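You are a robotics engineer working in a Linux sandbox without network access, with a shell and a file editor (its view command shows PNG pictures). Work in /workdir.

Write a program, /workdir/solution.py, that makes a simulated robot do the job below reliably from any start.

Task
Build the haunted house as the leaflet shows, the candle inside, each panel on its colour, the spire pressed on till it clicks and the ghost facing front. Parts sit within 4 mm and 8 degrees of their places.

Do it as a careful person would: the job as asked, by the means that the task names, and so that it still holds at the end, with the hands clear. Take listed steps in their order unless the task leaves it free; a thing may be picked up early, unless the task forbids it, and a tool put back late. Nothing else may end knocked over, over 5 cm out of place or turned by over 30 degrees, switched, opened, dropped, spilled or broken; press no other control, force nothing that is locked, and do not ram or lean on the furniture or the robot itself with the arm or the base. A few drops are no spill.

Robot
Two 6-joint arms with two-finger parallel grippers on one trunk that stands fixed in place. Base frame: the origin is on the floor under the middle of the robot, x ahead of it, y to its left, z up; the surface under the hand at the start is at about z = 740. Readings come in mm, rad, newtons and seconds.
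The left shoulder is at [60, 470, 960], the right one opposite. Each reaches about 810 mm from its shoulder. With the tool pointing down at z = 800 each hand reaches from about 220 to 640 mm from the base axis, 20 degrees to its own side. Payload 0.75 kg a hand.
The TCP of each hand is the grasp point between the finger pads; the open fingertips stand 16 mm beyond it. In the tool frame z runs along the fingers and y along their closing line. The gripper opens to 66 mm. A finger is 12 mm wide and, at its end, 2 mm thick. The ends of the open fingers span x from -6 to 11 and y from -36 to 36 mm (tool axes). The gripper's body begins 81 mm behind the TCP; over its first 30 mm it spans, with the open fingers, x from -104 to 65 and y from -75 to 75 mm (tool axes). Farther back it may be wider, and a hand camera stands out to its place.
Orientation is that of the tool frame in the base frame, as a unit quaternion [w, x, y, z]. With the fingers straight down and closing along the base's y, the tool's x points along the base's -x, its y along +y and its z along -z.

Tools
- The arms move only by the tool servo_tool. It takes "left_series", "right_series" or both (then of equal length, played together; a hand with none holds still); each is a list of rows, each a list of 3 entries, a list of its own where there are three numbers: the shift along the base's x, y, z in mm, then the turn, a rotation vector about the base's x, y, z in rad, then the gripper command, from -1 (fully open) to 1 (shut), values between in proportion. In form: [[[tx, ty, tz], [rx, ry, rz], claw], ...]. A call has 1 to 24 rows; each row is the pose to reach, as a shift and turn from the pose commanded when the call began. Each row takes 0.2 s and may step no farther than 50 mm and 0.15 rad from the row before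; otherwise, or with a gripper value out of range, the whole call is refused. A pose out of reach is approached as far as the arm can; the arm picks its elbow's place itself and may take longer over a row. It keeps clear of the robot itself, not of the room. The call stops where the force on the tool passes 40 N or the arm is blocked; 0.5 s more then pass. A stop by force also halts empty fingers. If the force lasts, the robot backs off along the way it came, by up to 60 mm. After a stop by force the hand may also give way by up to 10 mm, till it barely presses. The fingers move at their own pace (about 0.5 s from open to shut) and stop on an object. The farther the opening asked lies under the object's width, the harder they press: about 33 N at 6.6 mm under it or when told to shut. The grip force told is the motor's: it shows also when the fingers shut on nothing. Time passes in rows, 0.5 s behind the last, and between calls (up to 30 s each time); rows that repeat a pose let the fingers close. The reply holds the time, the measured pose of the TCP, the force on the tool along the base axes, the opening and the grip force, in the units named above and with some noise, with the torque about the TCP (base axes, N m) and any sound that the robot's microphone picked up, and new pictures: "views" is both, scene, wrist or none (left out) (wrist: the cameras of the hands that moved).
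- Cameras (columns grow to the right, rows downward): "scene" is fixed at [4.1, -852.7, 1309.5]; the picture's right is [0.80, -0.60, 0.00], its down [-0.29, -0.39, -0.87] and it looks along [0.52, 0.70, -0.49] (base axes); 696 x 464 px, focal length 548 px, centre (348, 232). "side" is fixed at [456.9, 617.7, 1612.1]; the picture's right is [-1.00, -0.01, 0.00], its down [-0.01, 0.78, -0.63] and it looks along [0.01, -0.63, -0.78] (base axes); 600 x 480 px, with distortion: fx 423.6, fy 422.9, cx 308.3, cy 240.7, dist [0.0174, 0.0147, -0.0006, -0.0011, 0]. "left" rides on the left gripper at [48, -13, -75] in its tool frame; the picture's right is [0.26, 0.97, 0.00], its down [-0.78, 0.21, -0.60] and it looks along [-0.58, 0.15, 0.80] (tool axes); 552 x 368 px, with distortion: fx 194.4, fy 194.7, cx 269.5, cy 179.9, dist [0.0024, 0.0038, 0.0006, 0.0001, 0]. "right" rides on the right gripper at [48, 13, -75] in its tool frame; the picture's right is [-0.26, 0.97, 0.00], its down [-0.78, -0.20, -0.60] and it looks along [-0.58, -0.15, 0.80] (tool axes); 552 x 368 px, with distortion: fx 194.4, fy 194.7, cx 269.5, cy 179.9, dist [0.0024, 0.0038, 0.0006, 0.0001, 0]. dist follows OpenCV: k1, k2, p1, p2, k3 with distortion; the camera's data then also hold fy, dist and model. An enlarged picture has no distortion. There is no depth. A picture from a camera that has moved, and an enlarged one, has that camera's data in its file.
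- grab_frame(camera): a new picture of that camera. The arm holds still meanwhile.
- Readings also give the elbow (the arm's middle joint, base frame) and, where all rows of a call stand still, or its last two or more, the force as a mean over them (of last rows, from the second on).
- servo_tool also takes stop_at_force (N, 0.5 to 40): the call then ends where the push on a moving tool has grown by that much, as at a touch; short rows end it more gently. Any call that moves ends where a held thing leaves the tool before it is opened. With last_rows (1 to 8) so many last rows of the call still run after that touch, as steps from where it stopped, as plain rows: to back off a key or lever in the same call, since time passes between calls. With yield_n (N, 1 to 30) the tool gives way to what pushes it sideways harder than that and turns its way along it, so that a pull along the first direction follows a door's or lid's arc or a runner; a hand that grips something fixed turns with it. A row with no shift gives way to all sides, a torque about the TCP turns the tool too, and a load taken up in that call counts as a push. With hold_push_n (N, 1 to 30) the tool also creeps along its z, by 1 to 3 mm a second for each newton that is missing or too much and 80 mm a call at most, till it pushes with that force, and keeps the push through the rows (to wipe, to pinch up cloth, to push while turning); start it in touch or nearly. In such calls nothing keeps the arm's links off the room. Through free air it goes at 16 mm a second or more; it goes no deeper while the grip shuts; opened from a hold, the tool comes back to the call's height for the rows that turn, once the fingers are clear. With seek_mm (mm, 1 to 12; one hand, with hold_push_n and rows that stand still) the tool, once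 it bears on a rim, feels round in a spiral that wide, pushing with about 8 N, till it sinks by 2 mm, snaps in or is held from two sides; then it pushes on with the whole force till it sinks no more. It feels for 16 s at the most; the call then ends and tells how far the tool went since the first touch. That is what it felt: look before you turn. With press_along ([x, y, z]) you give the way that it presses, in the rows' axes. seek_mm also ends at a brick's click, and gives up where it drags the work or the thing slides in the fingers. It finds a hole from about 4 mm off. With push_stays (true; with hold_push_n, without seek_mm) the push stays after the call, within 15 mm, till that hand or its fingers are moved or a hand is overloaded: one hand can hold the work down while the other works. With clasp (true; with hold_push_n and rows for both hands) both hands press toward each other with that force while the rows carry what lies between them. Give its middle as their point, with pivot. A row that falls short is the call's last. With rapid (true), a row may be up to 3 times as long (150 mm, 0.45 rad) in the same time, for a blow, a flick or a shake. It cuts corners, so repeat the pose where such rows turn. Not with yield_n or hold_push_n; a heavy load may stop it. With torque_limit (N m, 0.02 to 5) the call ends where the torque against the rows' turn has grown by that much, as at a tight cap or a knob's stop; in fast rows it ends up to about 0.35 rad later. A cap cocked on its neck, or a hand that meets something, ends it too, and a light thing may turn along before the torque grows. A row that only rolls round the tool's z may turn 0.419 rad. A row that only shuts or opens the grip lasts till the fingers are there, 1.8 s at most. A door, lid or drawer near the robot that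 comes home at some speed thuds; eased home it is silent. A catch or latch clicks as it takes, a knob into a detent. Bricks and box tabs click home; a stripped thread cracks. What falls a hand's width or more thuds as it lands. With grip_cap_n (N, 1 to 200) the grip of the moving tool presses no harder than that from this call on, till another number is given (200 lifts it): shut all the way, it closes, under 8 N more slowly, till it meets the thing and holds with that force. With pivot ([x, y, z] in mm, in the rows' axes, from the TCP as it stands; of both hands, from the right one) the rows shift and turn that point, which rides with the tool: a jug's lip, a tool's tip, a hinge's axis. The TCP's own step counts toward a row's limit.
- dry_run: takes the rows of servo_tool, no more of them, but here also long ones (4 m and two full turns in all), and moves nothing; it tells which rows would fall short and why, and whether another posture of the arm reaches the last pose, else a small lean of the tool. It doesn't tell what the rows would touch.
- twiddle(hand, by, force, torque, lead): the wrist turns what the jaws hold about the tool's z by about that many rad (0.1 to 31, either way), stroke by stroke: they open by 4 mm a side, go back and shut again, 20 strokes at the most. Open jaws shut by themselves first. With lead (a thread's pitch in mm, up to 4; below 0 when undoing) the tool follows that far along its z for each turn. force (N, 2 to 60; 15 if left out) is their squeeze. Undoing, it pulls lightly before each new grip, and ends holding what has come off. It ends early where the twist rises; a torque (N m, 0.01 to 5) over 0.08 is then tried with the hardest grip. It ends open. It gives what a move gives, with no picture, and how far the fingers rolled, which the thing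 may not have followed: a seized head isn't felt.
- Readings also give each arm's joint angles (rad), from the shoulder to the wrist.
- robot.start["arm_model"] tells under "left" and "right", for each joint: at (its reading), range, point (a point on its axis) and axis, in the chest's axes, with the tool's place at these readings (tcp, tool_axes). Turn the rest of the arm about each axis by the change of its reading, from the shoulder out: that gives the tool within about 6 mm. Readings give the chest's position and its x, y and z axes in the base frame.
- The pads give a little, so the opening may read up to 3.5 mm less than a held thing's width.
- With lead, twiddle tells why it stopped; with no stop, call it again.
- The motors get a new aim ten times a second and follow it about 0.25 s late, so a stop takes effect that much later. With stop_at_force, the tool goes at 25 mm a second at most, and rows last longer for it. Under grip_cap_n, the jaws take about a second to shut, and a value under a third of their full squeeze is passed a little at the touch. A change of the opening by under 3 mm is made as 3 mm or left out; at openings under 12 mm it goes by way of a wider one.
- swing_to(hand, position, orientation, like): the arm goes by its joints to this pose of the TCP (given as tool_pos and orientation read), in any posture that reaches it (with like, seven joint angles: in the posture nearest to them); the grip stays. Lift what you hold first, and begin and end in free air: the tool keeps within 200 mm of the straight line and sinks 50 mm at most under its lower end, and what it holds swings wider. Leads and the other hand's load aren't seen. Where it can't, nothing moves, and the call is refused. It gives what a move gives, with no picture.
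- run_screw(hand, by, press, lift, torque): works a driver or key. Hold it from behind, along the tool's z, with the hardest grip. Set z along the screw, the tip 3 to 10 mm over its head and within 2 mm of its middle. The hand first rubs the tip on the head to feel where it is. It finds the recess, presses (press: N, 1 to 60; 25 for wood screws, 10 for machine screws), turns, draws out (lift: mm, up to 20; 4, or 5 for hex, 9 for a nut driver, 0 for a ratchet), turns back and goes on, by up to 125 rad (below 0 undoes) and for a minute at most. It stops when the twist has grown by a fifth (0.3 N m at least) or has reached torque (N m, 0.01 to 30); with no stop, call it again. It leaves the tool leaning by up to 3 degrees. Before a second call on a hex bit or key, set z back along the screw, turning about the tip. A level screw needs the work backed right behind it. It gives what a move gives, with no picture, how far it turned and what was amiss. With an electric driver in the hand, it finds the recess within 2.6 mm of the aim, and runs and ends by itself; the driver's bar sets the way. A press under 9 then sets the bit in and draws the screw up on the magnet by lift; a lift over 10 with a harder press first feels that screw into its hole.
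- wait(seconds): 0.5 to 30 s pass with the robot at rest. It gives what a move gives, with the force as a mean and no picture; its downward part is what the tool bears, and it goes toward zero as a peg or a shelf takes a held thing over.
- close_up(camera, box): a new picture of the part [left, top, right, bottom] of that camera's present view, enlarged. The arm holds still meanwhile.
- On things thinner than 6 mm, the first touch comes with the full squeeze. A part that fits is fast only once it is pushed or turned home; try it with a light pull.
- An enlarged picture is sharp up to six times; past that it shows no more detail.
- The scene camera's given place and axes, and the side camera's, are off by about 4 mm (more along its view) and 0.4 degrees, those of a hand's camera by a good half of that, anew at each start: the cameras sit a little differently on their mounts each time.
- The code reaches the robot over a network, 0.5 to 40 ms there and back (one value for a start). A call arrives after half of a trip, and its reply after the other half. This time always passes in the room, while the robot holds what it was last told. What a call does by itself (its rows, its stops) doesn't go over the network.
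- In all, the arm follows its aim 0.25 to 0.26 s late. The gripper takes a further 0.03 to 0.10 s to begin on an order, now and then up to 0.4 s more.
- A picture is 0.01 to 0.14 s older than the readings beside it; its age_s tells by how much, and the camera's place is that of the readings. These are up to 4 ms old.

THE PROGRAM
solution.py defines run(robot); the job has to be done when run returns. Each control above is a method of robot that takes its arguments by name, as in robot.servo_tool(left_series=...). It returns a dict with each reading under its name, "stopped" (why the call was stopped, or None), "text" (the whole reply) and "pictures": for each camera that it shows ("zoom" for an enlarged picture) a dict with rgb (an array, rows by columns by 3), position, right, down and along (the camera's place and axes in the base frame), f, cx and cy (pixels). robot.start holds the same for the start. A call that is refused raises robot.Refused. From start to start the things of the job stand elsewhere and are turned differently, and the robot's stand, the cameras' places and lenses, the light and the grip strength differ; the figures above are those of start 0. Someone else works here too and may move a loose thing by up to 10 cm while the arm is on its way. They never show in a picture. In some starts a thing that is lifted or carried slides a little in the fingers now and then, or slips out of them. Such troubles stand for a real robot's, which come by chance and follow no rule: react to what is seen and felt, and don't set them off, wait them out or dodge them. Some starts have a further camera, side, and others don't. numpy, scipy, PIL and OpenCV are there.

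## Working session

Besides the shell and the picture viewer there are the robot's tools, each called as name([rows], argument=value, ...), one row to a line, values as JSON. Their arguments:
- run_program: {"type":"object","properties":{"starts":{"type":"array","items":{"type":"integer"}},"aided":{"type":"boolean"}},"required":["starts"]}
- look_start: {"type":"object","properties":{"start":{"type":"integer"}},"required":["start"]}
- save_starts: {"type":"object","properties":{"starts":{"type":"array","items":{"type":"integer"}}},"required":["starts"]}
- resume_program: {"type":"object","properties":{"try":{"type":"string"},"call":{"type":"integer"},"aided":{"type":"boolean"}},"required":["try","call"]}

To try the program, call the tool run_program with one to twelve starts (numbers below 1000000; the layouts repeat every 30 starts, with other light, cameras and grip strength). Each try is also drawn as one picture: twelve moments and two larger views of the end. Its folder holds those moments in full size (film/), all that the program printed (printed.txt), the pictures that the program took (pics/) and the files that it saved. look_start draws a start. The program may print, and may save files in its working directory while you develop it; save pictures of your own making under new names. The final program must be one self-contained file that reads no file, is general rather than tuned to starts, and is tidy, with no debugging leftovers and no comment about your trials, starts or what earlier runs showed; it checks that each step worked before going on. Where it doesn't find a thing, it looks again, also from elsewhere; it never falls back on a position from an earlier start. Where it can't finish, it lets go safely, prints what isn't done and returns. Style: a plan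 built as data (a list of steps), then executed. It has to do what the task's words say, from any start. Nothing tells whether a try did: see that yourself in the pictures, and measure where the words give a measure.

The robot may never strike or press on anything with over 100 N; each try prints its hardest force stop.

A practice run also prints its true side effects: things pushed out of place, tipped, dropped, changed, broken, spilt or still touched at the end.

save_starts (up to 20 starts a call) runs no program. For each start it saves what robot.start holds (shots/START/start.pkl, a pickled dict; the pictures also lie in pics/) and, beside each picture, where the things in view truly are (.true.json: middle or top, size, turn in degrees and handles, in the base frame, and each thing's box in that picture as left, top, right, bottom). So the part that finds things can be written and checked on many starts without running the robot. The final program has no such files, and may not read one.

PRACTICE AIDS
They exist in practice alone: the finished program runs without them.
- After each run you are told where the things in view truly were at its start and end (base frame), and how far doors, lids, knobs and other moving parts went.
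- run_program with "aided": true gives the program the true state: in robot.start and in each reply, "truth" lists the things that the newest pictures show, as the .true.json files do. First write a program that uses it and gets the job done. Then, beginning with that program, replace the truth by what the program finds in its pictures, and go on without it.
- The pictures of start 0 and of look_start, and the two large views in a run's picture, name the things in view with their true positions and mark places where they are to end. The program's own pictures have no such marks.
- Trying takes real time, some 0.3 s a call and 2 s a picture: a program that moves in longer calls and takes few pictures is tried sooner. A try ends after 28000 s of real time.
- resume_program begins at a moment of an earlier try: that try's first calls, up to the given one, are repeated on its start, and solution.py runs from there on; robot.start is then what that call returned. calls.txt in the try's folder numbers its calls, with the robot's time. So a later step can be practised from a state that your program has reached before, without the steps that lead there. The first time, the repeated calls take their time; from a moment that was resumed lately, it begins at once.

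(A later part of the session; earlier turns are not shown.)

View /tmp/m1.png

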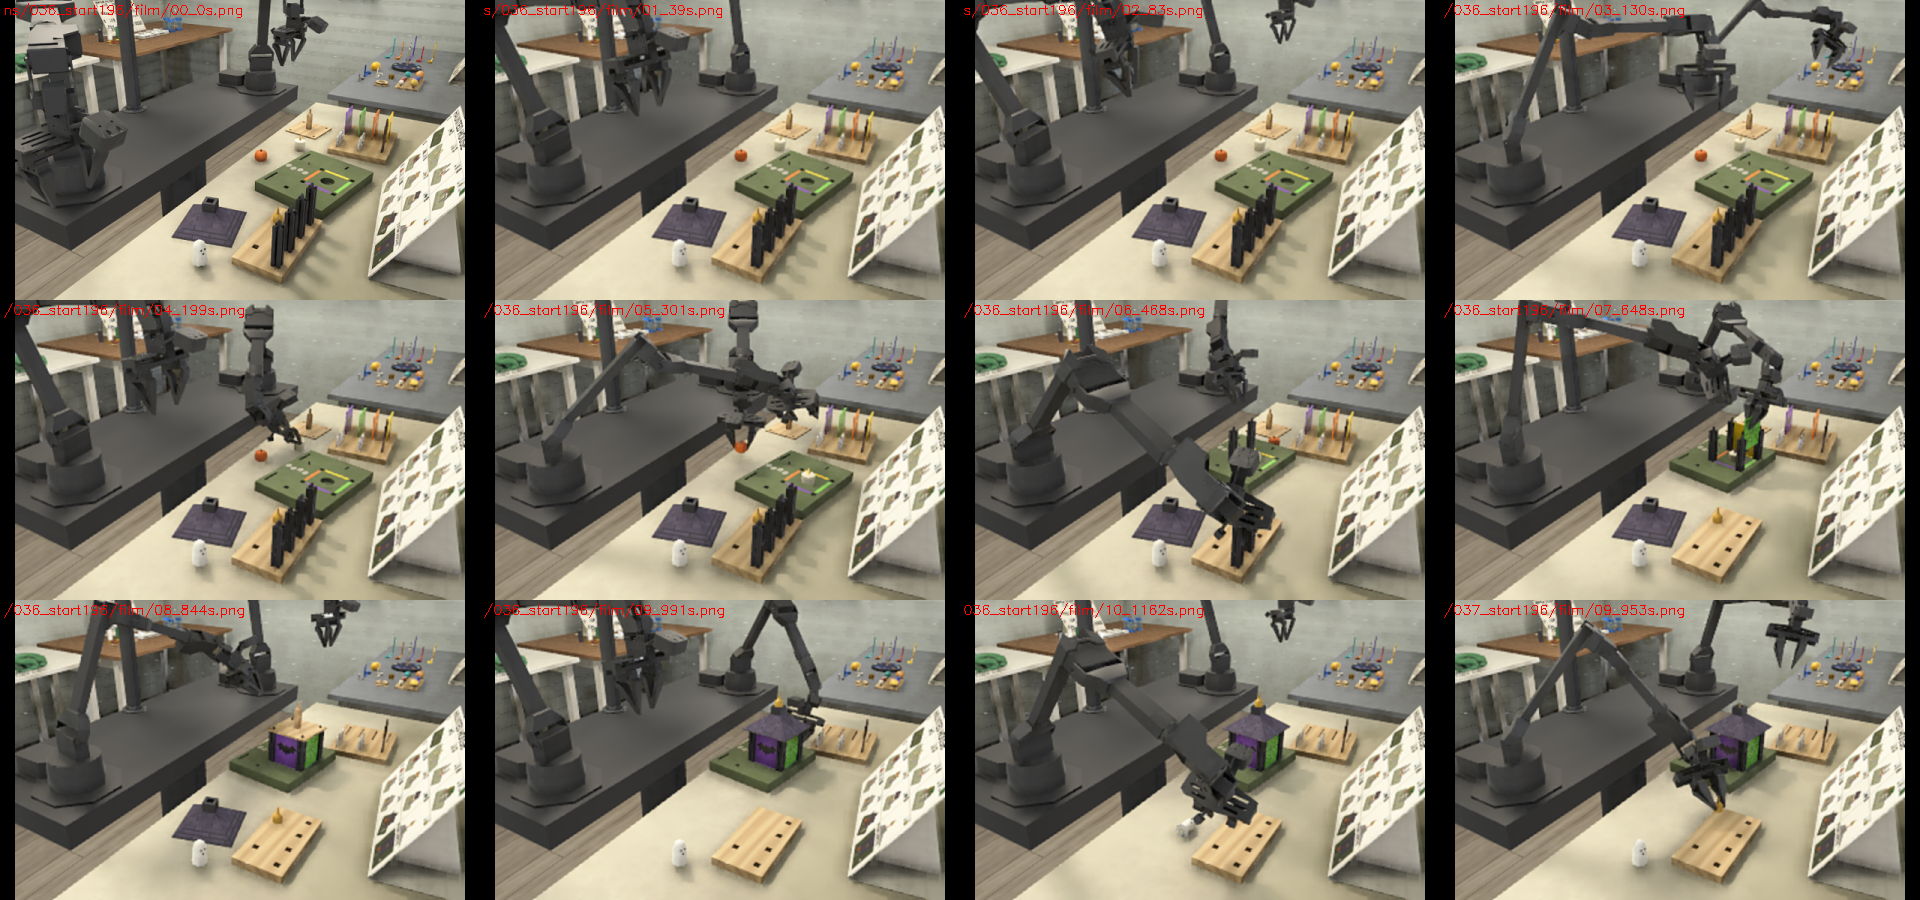

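```bash
cd /workdir; wc -l src/*.py; ls dev
```

```text
   244 src/a_math.py
   209 src/b_models.py
   372 src/c_world.py
   254 src/d_see.py
   119 src/e_scene.py
   187 src/f_move.py
   354 src/g_find.py
   290 src/h_route.py
   317 src/i_handle.py
   255 src/j_build.py
    39 src/z_plan.py
  2640 total
W.pkl
__pycache__
build.py
cal.pkl
core.py
dbg.py
e1.py
e2.py
e3.py
e4.py
e5.py
ends.sh
exp_full.py
fake.py
final_035.py
flags
fol.py
hooks.py
inhand.py
lay.py
lint.py
measure.py
mont.py
nsteps
off.py
opt.py
plot.py
rect.py
refit.py
shares.py
slides.py
st.py
sub.py
t1.py
t10.py
t11.py
t12.py
t13.py
t14.py
t15.py
t16.py
t17.py
t18.py
t19.py
t2.py
t20.py
t21.py
t22.py
t23.py
t24.py
t25.py
t26.py
t27.py
t27x.py
t28.py
t29.py
t3.py
t30.py
t31.py
t32.py
t33.py
t34.py
t35.py
t36.py
t37.py
t38.py
t39.py
t4.py
t40.py
t41.py
t42.py
t43.py
t44.py
t45.py
t46.py
t47.py
t48.py
t49.py
t5.py
t50.py
t51.py
t52.py
t53.py
t54.py
t55.py
t56.py
t57.py
t58.py
t59.py
t6.py
t60.py
t61.py
t62.py
t63.py
t64.py
t65.py
t66.py
t67.py
t68.py
t69.py
t7.py
t70.py
t71.py
t72.py
t73.py
t74.py
t75.py
t8.py
t80.py
t81.py
t82.py
t83.py
t84.py
t85.py
t86.py
t87.py
t88.py
t89.py
t9.py
t90.py
t91.py
t92.py
t93.py
t94.py
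t95.py
t96.py
xl.py
```

```bash
cd /workdir; cat src/i_handle.py
```

```text
# ---------------------------------------------------------------- handling

GRIPPED = np.array([1.0, 0.7, 1.0, 1.5 * DEG, 2 * DEG, 1.5 * DEG])
SLID = np.array([1.0, 0.15, 1.0, 0.4 * DEG, 2 * DEG, 0.4 * DEG])
SET_DOWN, WOBBLED = spread(1.5, 1.5, 1.5, 2), spread(0.8, 0.05, 0.3, 0.4)


def frame_of(holder):
    return np.eye(4) if holder is None else holder.pose


def has_slid(arm):
    slide = to_twist(pose(-PAD) @ arm.held.local @ inverse(arm.grip) @ pose(PAD))
    return norm(slide[:3]) > 6 or abs(slide[4]) > 6 * DEG


class Handler:
    """Picks things up, passes them on and puts them down, and watches how that goes."""

    def __init__(self, scene, mover, finder):
        self.scene, self.mover, self.finder = scene, mover, finder
        self.vantages = {thing: [] for thing in scene.things.values()}
        self.refusals = {thing: 0 for thing in scene.things.values()}

    # looking

    def look_at(self, arm, thing, doubt, scales=(1, 4, 10)):
        """Measures a thing and what it rides on; True if it is there."""
        picture = self.scene.picture(arm, around(landmarks(thing), 40))
        if support(thing) is not thing:
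            self.finder.track(picture, support(thing), NUDGED, (1, 4))
        return self.finder.track(picture, thing, doubt, scales)

    def look_in_hand(self, arm, doubt=SLID):
        """Measures the held thing; unless it shows where it was gripped, the other hand looks too."""
        if not self.finder.track(self.scene.picture(arm), arm.held, doubt, (1, 4)) or has_slid(arm):
            self.look_from_aside(arm, doubt)
        self.check_grip(arm)

    def look_from_aside(self, arm, doubt):
        """Measures the held thing with the other hand's camera, across the fingers; True if it shows."""
        other, across, seen = arm.mate, arm.pose[:3, 1], []
        for slope in (25, 45):
            if self.mover.watch(other, landmarks(arm.held), 220, slope=slope,
                                bias=lambda sights: away_from(seen)(sights) - 3 * (sights @ across) ** 2):
                if self.look_at(other, arm.held, doubt):
                    return True
            seen.append(self.finder.sight(other, arm.held))
        return False

    def check_grip(self, arm):
        """Calls for a new route if the held thing has slid far in the fingers."""
        if has_slid(arm):
            arm.grip = arm.held.local
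            raise Trouble(f'the {arm.held.name} has slid in the fingers')

    def post_observer(self, arm, points, stages):
        """Brings the other hand to where it sees these points from the side, clear of the arm's coming poses."""
        other = arm.mate
        coming = [limb for T in stages for limb in self.mover.laden(arm, arm.posture(T))]
        sight = unit((points.mean(0) - (stages[0] @ arm.eye)[:3, 3]) * [1, 1, 0])
        if not self.mover.watch(other, points, 230, slope=35, bias=lambda sights: 1.5 * (sights @ sight) ** 2,
                                obstacles=coming, unlike=self.vantages[arm.held]):
            self.mover.park(other)
        self.vantages[arm.held].append(other.q)

    # taking

    def reach(self, arm, thing, grasp, gape):
        """Brings the open hand round a thing, looking at it on the way there."""
        def goal(distance):
            return backed(thing.pose @ grasp.pose, distance)

        def look(share):
            if in_air:
                self.look_at(arm, thing, STILL)
            elif not self.look_at(arm, thing, share * (NUDGED if thing.holder is None else WOBBLED)):
                raise Lost(thing)

        in_air = thing.holder in self.scene.arms
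        arm.fingers(grasp.width + gape)
        space = self.mover.space_for(arm)
        distance = STANDOFF
        for farther in np.linspace(STANDOFF, 110, 5)[1:]:
            q = arm.posture(goal(farther))
            room = space.clearance(arm.body(q), 20) if np.isfinite(arm.chain.strain(q)) else 0
            if room < 6:
                break
            if room >= 20 and farther > 70:
                distance = farther
        self.mover.travel(arm, arm.posture(goal(distance)), alone=in_air)
        if distance > STANDOFF:
            look(1)
            arm.glide(goal(STANDOFF), 14)
        look(1)
        miss = np.zeros(3)
        for tolerance in (2.5, 3.5, 4.5) if thing.model.turns > 1 else (2.2, 2.8, 3.5):
            arm.glide(goal(22), 7)
            look(0.25)
            for distance in (10, 0):
                arm.glide(pose(np.clip(miss / 3, -2, 2)) @ goal(distance), 5)
            L('reach miss', (inverse(arm.pose) @ goal(0))[:3, 3], gap(arm.pose, goal(0))[3:] / DEG)
            miss = apply(goal(0), PAD) - apply(arm.pose, PAD)
            if norm(miss) < tolerance:
                return
            arm.glide(goal(STANDOFF), 10)
        raise Trouble(f'the fingers do not get round the {thing.name}')

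    def grip(self, arm, thing, grasp):
        """Shuts the fingers, which centre the thing and square it to their pads."""
        off = to_twist(pose(-PAD) @ inverse(arm.pose) @ thing.pose @ grasp.pose @ pose(PAD)) * [1, 0, 1, 0, 1, 0]
        arm.fingers(0, 5)
        L('grip', arm.opening, off * [1, 1, 1, 57, 57, 57])
        if not max(grasp.width - 5.5, 1.5) < arm.opening < grasp.width + 1.5:
            raise Lost(thing)
        thing.put(arm, pose(PAD) @ from_twist(off) @ pose(-PAD) @ inverse(grasp.pose), GRIPPED)
        arm.held, arm.held_width, arm.grip = thing, arm.opening, thing.local

    def seize(self, thing, hold):
        """Gets a grip on a thing, or else draws the open hand back."""
        arm = hold.arm
        thing.count_as(hold.start)
        if thing.holder not in self.scene.arms:
            self.mover.make_way(arm, [arm.posture(backed(thing.pose @ hold.grasp.pose, d)) for d in (0, STANDOFF, 110)])
        try:
            self.reach(arm, thing, hold.grasp, hold.gape)
            self.grip(arm, thing, hold.grasp)
        except Trouble:
            if norm(arm.pose[:3, 3] - (thing.pose @ hold.grasp.pose)[:3, 3]) < STANDOFF - 10:
                self.withdraw(arm, hold.grasp.width + hold.gape)
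            raise

    def take(self, thing, hold):
        """Lifts a thing, or leaves it where it is if it sticks."""
        arm, thing.home = hold.arm, (thing.holder, thing.local)
        self.seize(thing, hold)
        start = arm.pose
        arm.glide(raised(start, LIFT), 5, free=False)
        L('lifted', gap(start, arm.pose)[:3], arm.force)
        if arm.pose[2, 3] < start[2, 3] + LIFT - 8:
            arm.glide(start, 5, free=False)
            thing.put(*thing.home, SET_DOWN)
            self.let_go(arm)
            raise Lost(thing)
        self.look_in_hand(arm)

    def withdraw(self, arm, opening):
        arm.fingers(opening, 4)
        for distance in (STANDOFF, STANDOFF / 2):
            path = arm.line(backed(arm.pose, distance), 8)
            if path:
                arm.follow(path)
                break

    def let_go(self, arm):
        """Takes the load off the arm, opens the fingers and draws them back."""
        arm.held = None
        arm.follow([arm.q], free=False)
        self.withdraw(arm, arm.held_width + 2 + GAPE)

    def pass_on(self, thing, first, second):
        giver, taker = first.arm, second.arm
        meeting = giver.posture(first.end @ inverse(thing.local))
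        self.mover.make_way(giver, [meeting])
        self.mover.travel(giver, meeting)
        if not self.look_from_aside(giver, SLID) and not self.look_at(giver, thing, SLID):
            raise Trouble(f'the {thing.name} does not show in the hand')
        self.check_grip(giver)
        self.seize(thing, Hold(taker, second.grasp, thing.pose @ inverse(first.end) @ second.start, second.end))
        self.let_go(giver)
        self.look_in_hand(taker, SLID / 4)

    # putting

    def look_at_seat(self, arm, marks, points):
        """Measures the held thing, and the things that mark its seat, with both cameras."""
        thing, seen = arm.held, set()
        for viewer in (arm.mate, arm):
            picture = self.scene.picture(viewer, None if viewer is arm else around(points, 45))
            for target in marks + [thing]:
                doubt = SLID if target is thing else NUDGED if target is marks[0] else NUDGED / 3
                if self.finder.track(picture, target, doubt * (target not in seen), (1, 4, 10) if target is thing else (1, 4)):
                    seen.add(target)
            if marks and thing.name == 'ghost' and thing.model.turns and self.finder.find_face(picture, thing):
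                raise Trouble('the ghost faces another way')
        if marks and not seen.intersection(marks):
            raise Lost(marks[0])
        if thing not in seen:
            raise Trouble(f'the {thing.name} does not show in the hand')
        self.check_grip(arm)

    def lower(self, arm, host, spot, entry):
        """Puts the held thing down on a spot, given in the host's frame; it enters there by some depth.

        If it keeps meeting the rim, the aim goes round the spot.
        """
        thing = arm.held
        foot = np.array([0, 0, thing.model.low[2]])

        def seat():
            count = self.refusals[thing]
            return frame_of(host) @ pose(1.3 * (count > 1) * rot_z(2.4 * count)[:, 0]) @ spot

        def goal(height):
            return raised(seat(), height) @ inverse(thing.local)

        marks = [part for part in self.scene.family(host) if part is host
                 or Space([(part.pose, part.model)], 0).clearance([(seat(), thing.model)], 2) < 2] if host else []
        points = np.r_[landmarks(thing, raised(seat(), entry + 5)),
                       apply(seat(), foot + entry * UP) + 14 * np.r_[np.eye(3)[:2], -np.eye(3)[:2]]]
        self.post_observer(arm, points, [goal(entry + 5), goal(entry + HOVER + 20), goal(0), backed(goal(0), STANDOFF)])
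        self.mover.travel(arm, arm.posture(goal(entry + HOVER)))
        self.look_at_seat(arm, marks, points)
        miss = np.zeros(3)
        for tolerance in np.linspace(1.1, 1.9, 5) + 2 * (entry == 0):
            aim = pose(np.clip(miss / 5, -1, 1) * [1, 1, 0])
            for height in (16, 10, 6, 3):
                arm.glide(aim @ goal(entry + height), 3.5)
                if height == 10:
                    self.look_at_seat(arm, marks, points)
                miss = apply(seat(), foot) - apply(thing.pose, foot)
                L('miss', height, miss + entry * UP, gap(thing.pose, seat())[3:] / DEG)
            if norm(miss[:2]) < tolerance:
                if self.descend(arm, goal, entry) and self.is_down(arm, seat(), entry):
                    self.refusals[thing] = 0
                    return
                self.refusals[thing] += 1
                miss = 2 * (apply(seat(), foot) - apply(thing.pose, foot)) * (self.refusals[thing] < 2)
            arm.glide(raised(arm.pose, (goal(entry + HOVER) - arm.pose)[2, 3]), 6, free=False)
        raise Trouble(f'the {thing.name} does not go in')

    def descend(self, arm, goal, entry):
        """Goes down in stages while the thing follows; True if it got all the way."""
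        for height in [*np.arange(entry - 10, 6, -16), 0]:
            arm.glide(goal(height), 3.5, free=False)
            for push in (3, 6, 10):
                L('   at', height, 'left', gap(goal(height), arm.pose)[:3], arm.force)
                if arm.pose[2, 3] - goal(height)[2, 3] < (3.5 if height else 0.2 * push + arm.held.model.snap):
                    break
                arm.glide(goal(height - 1), 3.5, free=False, push=-push * UP)
            if arm.pose[2, 3] - goal(height)[2, 3] > (5 if height else 4 + arm.held.model.snap):
                return False
        return True

    def is_down(self, arm, seat, entry):
        """Whether the held thing may be let go: all its foot is in the hole, or it stands over its foot."""
        model = arm.held.model
        self.look_at(arm.mate, arm.held, SLID)
        L('is down', gap(seat, arm.held.pose) * [1, 1, 1, 57, 57, 57])
        off = inverse(seat) @ arm.held.pose
        foot = apply(off, model.foot)
        steady = norm((apply(off, model.middle) - foot.mean(0))[:2]) < 0.6 * model.foot[:, 0].max()
        return foot[:, 2].max() - model.low[2] < np.clip(entry - 1.5, 4.5, 11.5) and bool(entry or steady)

    def press(self, arm, most):
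        """Presses the held thing down until it clicks, or until the force is up to so many newtons."""
        for push in range(12, most, 3):
            if not arm.clicked and arm.force[2] < most:
                arm.follow([arm.q], free=False, push=-push * UP, rest=3)
                L('press', push, arm.pose[:3, 3], arm.force, arm.clicked)
        return arm.clicked

    def press_again(self, thing, hold):
        host, spot, hold.arm.clicked = thing.holder, thing.local, False
        self.seize(thing, hold)
        thing.fast = self.press(hold.arm, 28)
        self.leave(hold.arm, host, spot)

    def put(self, arm, host, spot, entry):
        thing, arm.clicked = arm.held, False
        self.lower(arm, host, spot, entry)
        thing.fast = bool(entry and thing.model.snap) and self.press(arm, 22)
        self.leave(arm, host, spot)

    def leave(self, arm, host, spot):
        """Lets go of the held thing, and sees whether it stays on its spot."""
        thing = arm.held
        thing.put(host, spot, SET_DOWN)
        if host:
            thing.haunts[host] = spot
        self.let_go(arm)
        if not self.look_at(arm.mate, thing, SET_DOWN, (0, 2, 5)):
            raise Lost(thing)
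        self.look_at(arm, thing, STILL)

    def lay_down(self, arm):
        """Lets go of the held thing just above a free part of the table."""
        thing, space = arm.held, self.mover.space_for(arm)
        others = Space([(other.pose, other.model) for other in self.scene.present([thing])], 0)
        for x, y, tilt in itertools.product(range(int(self.scene.front) + 130, 600, 40), range(150, 560, 40), (0, 0.6)):
            tool = pose((x, arm.flank * y, 0), tool_axes(0, tilt))
            tool = raised(tool, TABLE_Z + 3 - apply(tool @ thing.local, thing.model.corners)[:, 2].min())
            q = arm.posture(tool)
            if (np.isfinite(arm.chain.strain(q)) and others.clearance([(tool @ thing.local, thing.model)], 40) >= 40
                    and space.clearance(arm.body(q), 5) >= 5 and self.mover.go(arm, q)):
                thing.hand_to(None, SET_DOWN)
                thing.missed = True
                return self.let_go(arm)
        raise Trouble(f'there is no room to put the {thing.name} down')

    def tow(self, host, handle, hold, move):
        """Slides a host by a part that sits in it."""
        arm, seat = hold.arm, handle.local
        self.mover.park(arm.mate)
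        self.seize(handle, hold)
        start, shift = handle.pose, (move @ handle.pose - handle.pose)[:3, 3]
        try:
            arm.glide(towing(handle, move) @ arm.pose, 6, free=False, push=6 * unit(shift) - 2 * UP, rest=3)
        finally:
            done = (handle.pose - start)[:3, 3] * [1, 1, 0]
            turn = yaw_of(move) * norm(done) / norm(shift)
            host.put(None, flat_pose(*(start[:3, 3] + done), turn) @ pose(-start[:3, 3]) @ host.pose, spread(4, 0.3, 0.2, 4))
            handle.put(host, seat, SET_DOWN / 2)
            L('towed', shift, done, turn / DEG, arm.force)
            self.let_go(arm)
```

```bash
cd /workdir; cat src/j_build.py src/z_plan.py
```

```text
# ---------------------------------------------------------------- the job

SHIFT_ALLOWED, TURN_ALLOWED, TRIES = 3.2, 6.5 * DEG, 12


@dataclass
class Step:
    action: str
    part: str
    seat: tuple = None      # x, y, z and the turn in degrees, in the base's frame
    handle: str = None      # the part by which a board is slid
    leash: float = 0.0      # how far it may be slid


class Builder:
    """Carries out the steps of a plan."""

    def __init__(self, robot, plan):
        self.scene = scene = Scene(robot)
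        self.mover, self.router = Mover(scene), Router(scene)
        self.finder = Finder(scene, self.mover)
        self.handler = Handler(scene, self.mover, self.finder)
        self.base = scene.things['base']
        self.seats = {scene.things[step.part]: flat_pose(*step.seat[:3], step.seat[3] * DEG) for step in plan if step.seat}

    def persist(self, attempt, failure):
        """Repeats an attempt until it tells that all is well; a held thing that keeps giving trouble is taken anew."""
        troubles = 0
        for _ in range(TRIES):
            try:
                for arm in self.scene.arms:
                    if troubles > 3 and arm.held and len(arm.held.model.leans) > 1:
                        troubles = 0
                        self.put_away(arm)
                if attempt():
                    return
            except Trouble as trouble:
                print(f'{trouble}; trying again')
                L('TROUBLE', trouble)
                troubles += 1
                if trouble.thing:
                    trouble.thing.missed = True
        raise Stuck(failure)

    def locate(self, *things):
        for thing in things:
            thing.missed &= thing.holder not in self.scene.arms
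            if (thing.missed or not thing.found) and not (self.finder.find_again(thing) or self.finder.find_again(thing)):
                raise Stuck(f'the {thing.name} is nowhere to be seen')

    def seated(self, thing):
        """Whether a part has been seen to sit in its place."""
        if not thing.found or thing.missed or thing.holder in self.scene.arms or thing.model.snap and not thing.fast:
            return False
        local, model = inverse(self.base.pose) @ thing.pose, thing.model
        turn = min(norm(gap(T, self.seats[thing])[3:]) for T in model.alike(local, 180))
        return norm(apply(local, model.middle) - apply(self.seats[thing], model.middle)) < SHIFT_ALLOWED and turn < TURN_ALLOWED

    def open_jobs(self):
        return [(thing, seat) for thing, seat in self.seats.items() if thing.found and not self.seated(thing)]

    # moving parts

    def plan_route(self, thing, ends, shunned, **wishes):
        for gape in (GAPE, NARROW_GAPE):
            holds, cost = self.router.route(thing, ends, shunned, gape, **wishes)
            L('route', thing.name, round(cost, 1), gape, [(hold.arm.side, hold.end[:3, 3].round(), apply(hold.grasp.pose, PAD).round()) for hold in holds])
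            if np.isfinite(cost):
                return holds
        raise NoWay(thing)

    def pick_up(self, thing, hold, shunned):
        if thing.holder not in self.scene.arms:
            shunned.append(hold)
            self.handler.take(thing, hold)

    def set_down(self, arm, T):
        """Stands the held thing on the lawn or on the table."""
        host = self.base if T[2, 3] + arm.held.model.low[2] > BOARD_Z else None
        self.handler.put(arm, host, inverse(frame_of(host)) @ T, 0)

    def carry(self, thing, shunned):
        """Takes a part to its seat, or to where it is set down on its way there."""
        before, model = self.base.pose, thing.model
        if model.snap and thing.holder is self.base and norm(thing.local[:3, 3] - self.seats[thing][:3, 3]) < 2 * model.snap:
            return self.handler.press_again(thing, self.router.hold_to_press(thing))
        try:
            holds = self.plan_route(thing, [before @ self.seats[thing]], shunned)
        except NoWay:
            if model.stands:
                return self.detour(thing, shunned, (before @ self.seats[thing])[:3, 3])
            if thing.holder in self.scene.arms:
                return self.put_back(thing)
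            raise
        self.pick_up(thing, holds[0], shunned)
        if thing.name == 'ghost' and not model.turns:
            return self.show_face(holds[0].arm, shunned)
        if len(holds) > 1 and model.stands:
            return self.set_down(holds[0].arm, holds[0].end)
        if len(holds) > 1:
            shunned.append(holds[1])
            self.handler.pass_on(thing, *holds)
        self.handler.put(holds[-1].arm, self.base, inverse(before) @ holds[-1].end, model.entry)

    def untried(self, thing, shunned, spots):
        """The spots where a thing has not stood yet."""
        been = [hold.start for hold in shunned] + [thing.pose] * (thing.holder not in self.scene.arms)
        return [T for T in spots if all(norm((T - other)[:3, 3]) > 35 for other in been)]

    def stand_aside(self, thing, shunned, spots=None, direct=True, towards=None):
        """Stands a thing on one of these spots or on the way to one, or else on any free one."""
        spots = spots or self.untried(thing, shunned, self.router.free_spots(thing))
        holds = self.plan_route(thing, spots, shunned, direct=direct, towards=towards)
        self.pick_up(thing, holds[0], shunned)
        self.set_down(holds[0].arm, holds[0].end)

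    def detour(self, thing, shunned, seat):
        """Takes a thing that has no way to its seat towards a spot that has one, or else just nearer."""
        try:
            spots = self.untried(thing, shunned, self.router.spots_to_wait(thing, self.seats))
            self.stand_aside(thing, shunned, spots, direct=False, towards=seat)
        except NoWay:
            self.stand_aside(thing, shunned, towards=seat)

    def put_back(self, thing):
        """Takes the held thing back to where it came from, or to any free place for its like in that rack."""
        host, spot = thing.home
        places = [place for name, place in RACKED.get(host and host.name, {}).items()
                  if np.allclose(self.scene.things[name].model.high, thing.model.high)
                  and all(norm(part.local[:3, 3] - place) > 10 for part in self.scene.family(host)[1:])]
        before = frame_of(host)
        holds = self.plan_route(thing, [before @ T for T in [*map(pose, places)] or [spot]], [])
        if len(holds) > 1:
            self.handler.pass_on(thing, *holds)
        self.handler.put(holds[-1].arm, host, inverse(before) @ holds[-1].end, 0 if host is None else min(thing.model.entry, 14))

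    # the ghost's face

    def look_at_face(self, arm, ghost, doubt, **wishes):
        if self.mover.watch(arm, landmarks(ghost), 190, **wishes):
            picture = self.scene.picture(arm, around(landmarks(ghost), 40))
            self.finder.track(picture, ghost, doubt)
            self.finder.find_face(picture, ghost)

    def look_for_face(self, ghost):
        """Looks at the standing ghost from more sides."""
        arm, seen = self.finder.viewer(ghost.pose[:3, 3]), []
        while len(seen) < 4 and not ghost.model.turns and ghost.pose[2, 2] > 0.9:
            self.look_at_face(arm, ghost, NUDGED, slope=28, bias=away_from(seen))
            seen.append(self.finder.sight(arm, ghost))

    def show_face(self, arm, shunned):
        """Shows the held ghost to the other hand, and stands it elsewhere if its face stays hidden."""
        ghost, front = arm.held, tool_axes(-65 * arm.flank * DEG, 100 * DEG)[:, 2]
        for swing in (0, 35, -35):
            axes, space = tool_axes((swing - 65 * arm.flank) * DEG, 60 * DEG), self.scene.space()
            postures = [arm.posture(pose((400, arm.flank * y, z), axes)) for y, z in ((90, 980), (90, 1060), (90, 1130), (250, 980))]
            postures = [q for q in postures
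                        if np.isfinite(arm.chain.strain(q)) and space.clearance(self.mover.laden(arm, q), 40) >= 40]
            if postures and not ghost.model.turns:
                self.mover.make_way(arm, postures[:1])
                if self.mover.go(arm, postures[0]):
                    self.look_at_face(arm.mate, ghost, SLID, slope=20, bias=lambda sights: 5 * (1 + sights @ front))
        if not ghost.model.turns:
            self.stand_aside(ghost, shunned, towards=self.base.pose[:3, 3])

    # the steps

    def survey(self, step):
        self.finder.survey()

    def install(self, step):
        """Puts a part in its place; while the hands find no way there, they slide the base by the step's handle."""
        thing, shunned, refusals = self.scene.things[step.part], [], itertools.count()

        def attempt():
            self.locate(self.base, thing)
            if thing.name == 'ghost' and thing.holder not in self.scene.arms:
                self.look_for_face(thing)
            try:
                if not self.seated(thing):
                    self.carry(thing, shunned)
            except NoWay:
                if step.handle and thing.holder not in self.scene.arms and next(refusals) % 2:
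                    self.slide(Step('slide', 'base', handle=step.handle, leash=step.leash), needed=True)
                raise
            return self.seated(thing)

        self.persist(attempt, f'the {thing.name} is not in its place')

    def slide(self, step, needed=False):
        """Slides a board to where the hands reach better, if that is needed or worth it; the pumpkin makes room."""
        host, handle, pumpkin = (self.scene.things[name] for name in (step.part, step.handle, 'pumpkin'))
        home, moves, shunned, spots = host.pose, [], [], []

        def attempt():
            self.locate(host, handle, pumpkin)
            if pumpkin.holder in self.scene.arms:
                self.stand_aside(pumpkin, shunned, spots)
            if len(moves) > 2:
                return True
            worth = -np.inf if needed and not moves else 8
            move = self.router.best_tow(self.open_jobs(), host, handle, home, step.leash, [pumpkin], worth)
            if move is None:
                return True
            L('tow', gap(host.pose, move @ host.pose) * [1, 1, 1, 57, 57, 57])
            swept = Space([(between(host.pose, move @ host.pose, share), host.model) for share in (0.35, 0.7, 1)], 0)
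            if pumpkin.holder is not host and swept.clearance([(pumpkin.pose, pumpkin.model)], 8) < 8:
                spots[:] = self.router.spots_to_wait(pumpkin, self.seats, move, swept, pumpkin.model.bother + 3)
                self.stand_aside(pumpkin, shunned, spots)
            moves.append(move)
            self.handler.tow(host, handle, *self.router.tow_hold(host, handle, move))
            host.missed = True
            return False

        self.persist(attempt, f'the {host.name} cannot be slid')

    def inspect(self, step):
        """Looks the house over from both sides, and puts back what is not in its place."""
        points, shares = np.concatenate([landmarks(part) for part in self.seats]), {}
        for arm in self.scene.arms:
            self.mover.park(arm.mate)
            for slope in (25, 50):
                if self.finder.look_from_elsewhere(arm, points, 330, slope=slope, through=self.scene.present()):
                    picture = self.scene.picture(arm, around(points, 20))
                    self.finder.track(picture, self.base, NUDGED)
                    self.finder.find_face(picture, self.scene.things['ghost'])
                    for part in self.seats:
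                        fit = self.scene.fit(picture, part)
                        if fit.edges and len(fit.edges) > 40:
                            shares[part] = max(shares.get(part, 0), fit.share + 10 / len(fit.edges))
        L('INSPECT', {part.name: round(float(share), 2) for part, share in shares.items()})
        for part in self.seats:
            part.missed = shares.get(part, 1) < 0.75
            self.install(Step('install', part.name))

    def put_away(self, arm):
        """Stands the held thing somewhere or puts it back, or else lays it on the table."""
        for _ in range(2):
            with contextlib.suppress(Trouble):
                if arm.held:
                    self.stand_aside(arm.held, []) if arm.held.model.stands else self.put_back(arm.held)
        if arm.held:
            self.handler.lay_down(arm)

    def rest(self):
        """Puts down what the hands hold, and takes them clear."""
        for arm, action in itertools.product(self.scene.arms, (self.put_away, self.mover.park)):
            try:
                if arm.held or action != self.put_away:
                    action(arm)
            except (Trouble, self.scene.robot.Refused) as trouble:
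                print(trouble)


PLAN = [
    Step('survey', 'base'),
    Step('install', 'candle', (0, 40, -14, 0)),
    Step('slide', 'base', handle='candle', leash=180),
    Step('install', 'post 1', (-50, -10, 0, 0)),
    Step('install', 'post 2', (50, -10, 0, 0)),
    Step('install', 'post 3', (-50, 90, 0, 0)),
    Step('install', 'post 4', (50, 90, 0, 0)),
    Step('slide', 'panel rack', handle='purple panel', leash=44),
    Step('install', 'yellow panel', (-50, 40, 0, 90)),
    Step('install', 'green panel', (0, 90, 0, 0)),
    Step('install', 'orange panel', (0, -10, 0, 0)),
    Step('install', 'purple panel', (50, 40, 0, 90)),
    Step('install', 'ceiling', (0, 40, 100, 0)),
    Step('install', 'roof', (0, 40, 106, 0)),
    Step('install', 'spire', (0, 40, 176, 0)),
    Step('install', 'pumpkin', (-50, -56, 0, 0)),
    Step('install', 'ghost', (106, -25.6, 0, 0)),
    Step('install', 'tree', (-108, 40, 0, 0), handle='ghost', leash=80),
    Step('install', 'fence 1', (-85, -95, 0, 0), handle='ghost', leash=80),
    Step('install', 'fence 2', (85, -95, 0, 0), handle='ghost', leash=80),
    Step('inspect', 'base'),
]


def run(robot):
    builder = Builder(robot, PLAN)
    for number, step in enumerate(PLAN):
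        try:
            L('=====', step.action, step.part, builder)
            getattr(builder, step.action)(step)
        except (Stuck, Trouble, ValueError, robot.Refused) as trouble:
            print(f'Stopped: {trouble}. Not done:', ', '.join(f'{left.action} {left.part}' for left in PLAN[number:]))
            break
    else:
        print('The haunted house is built.')
    builder.rest()
```

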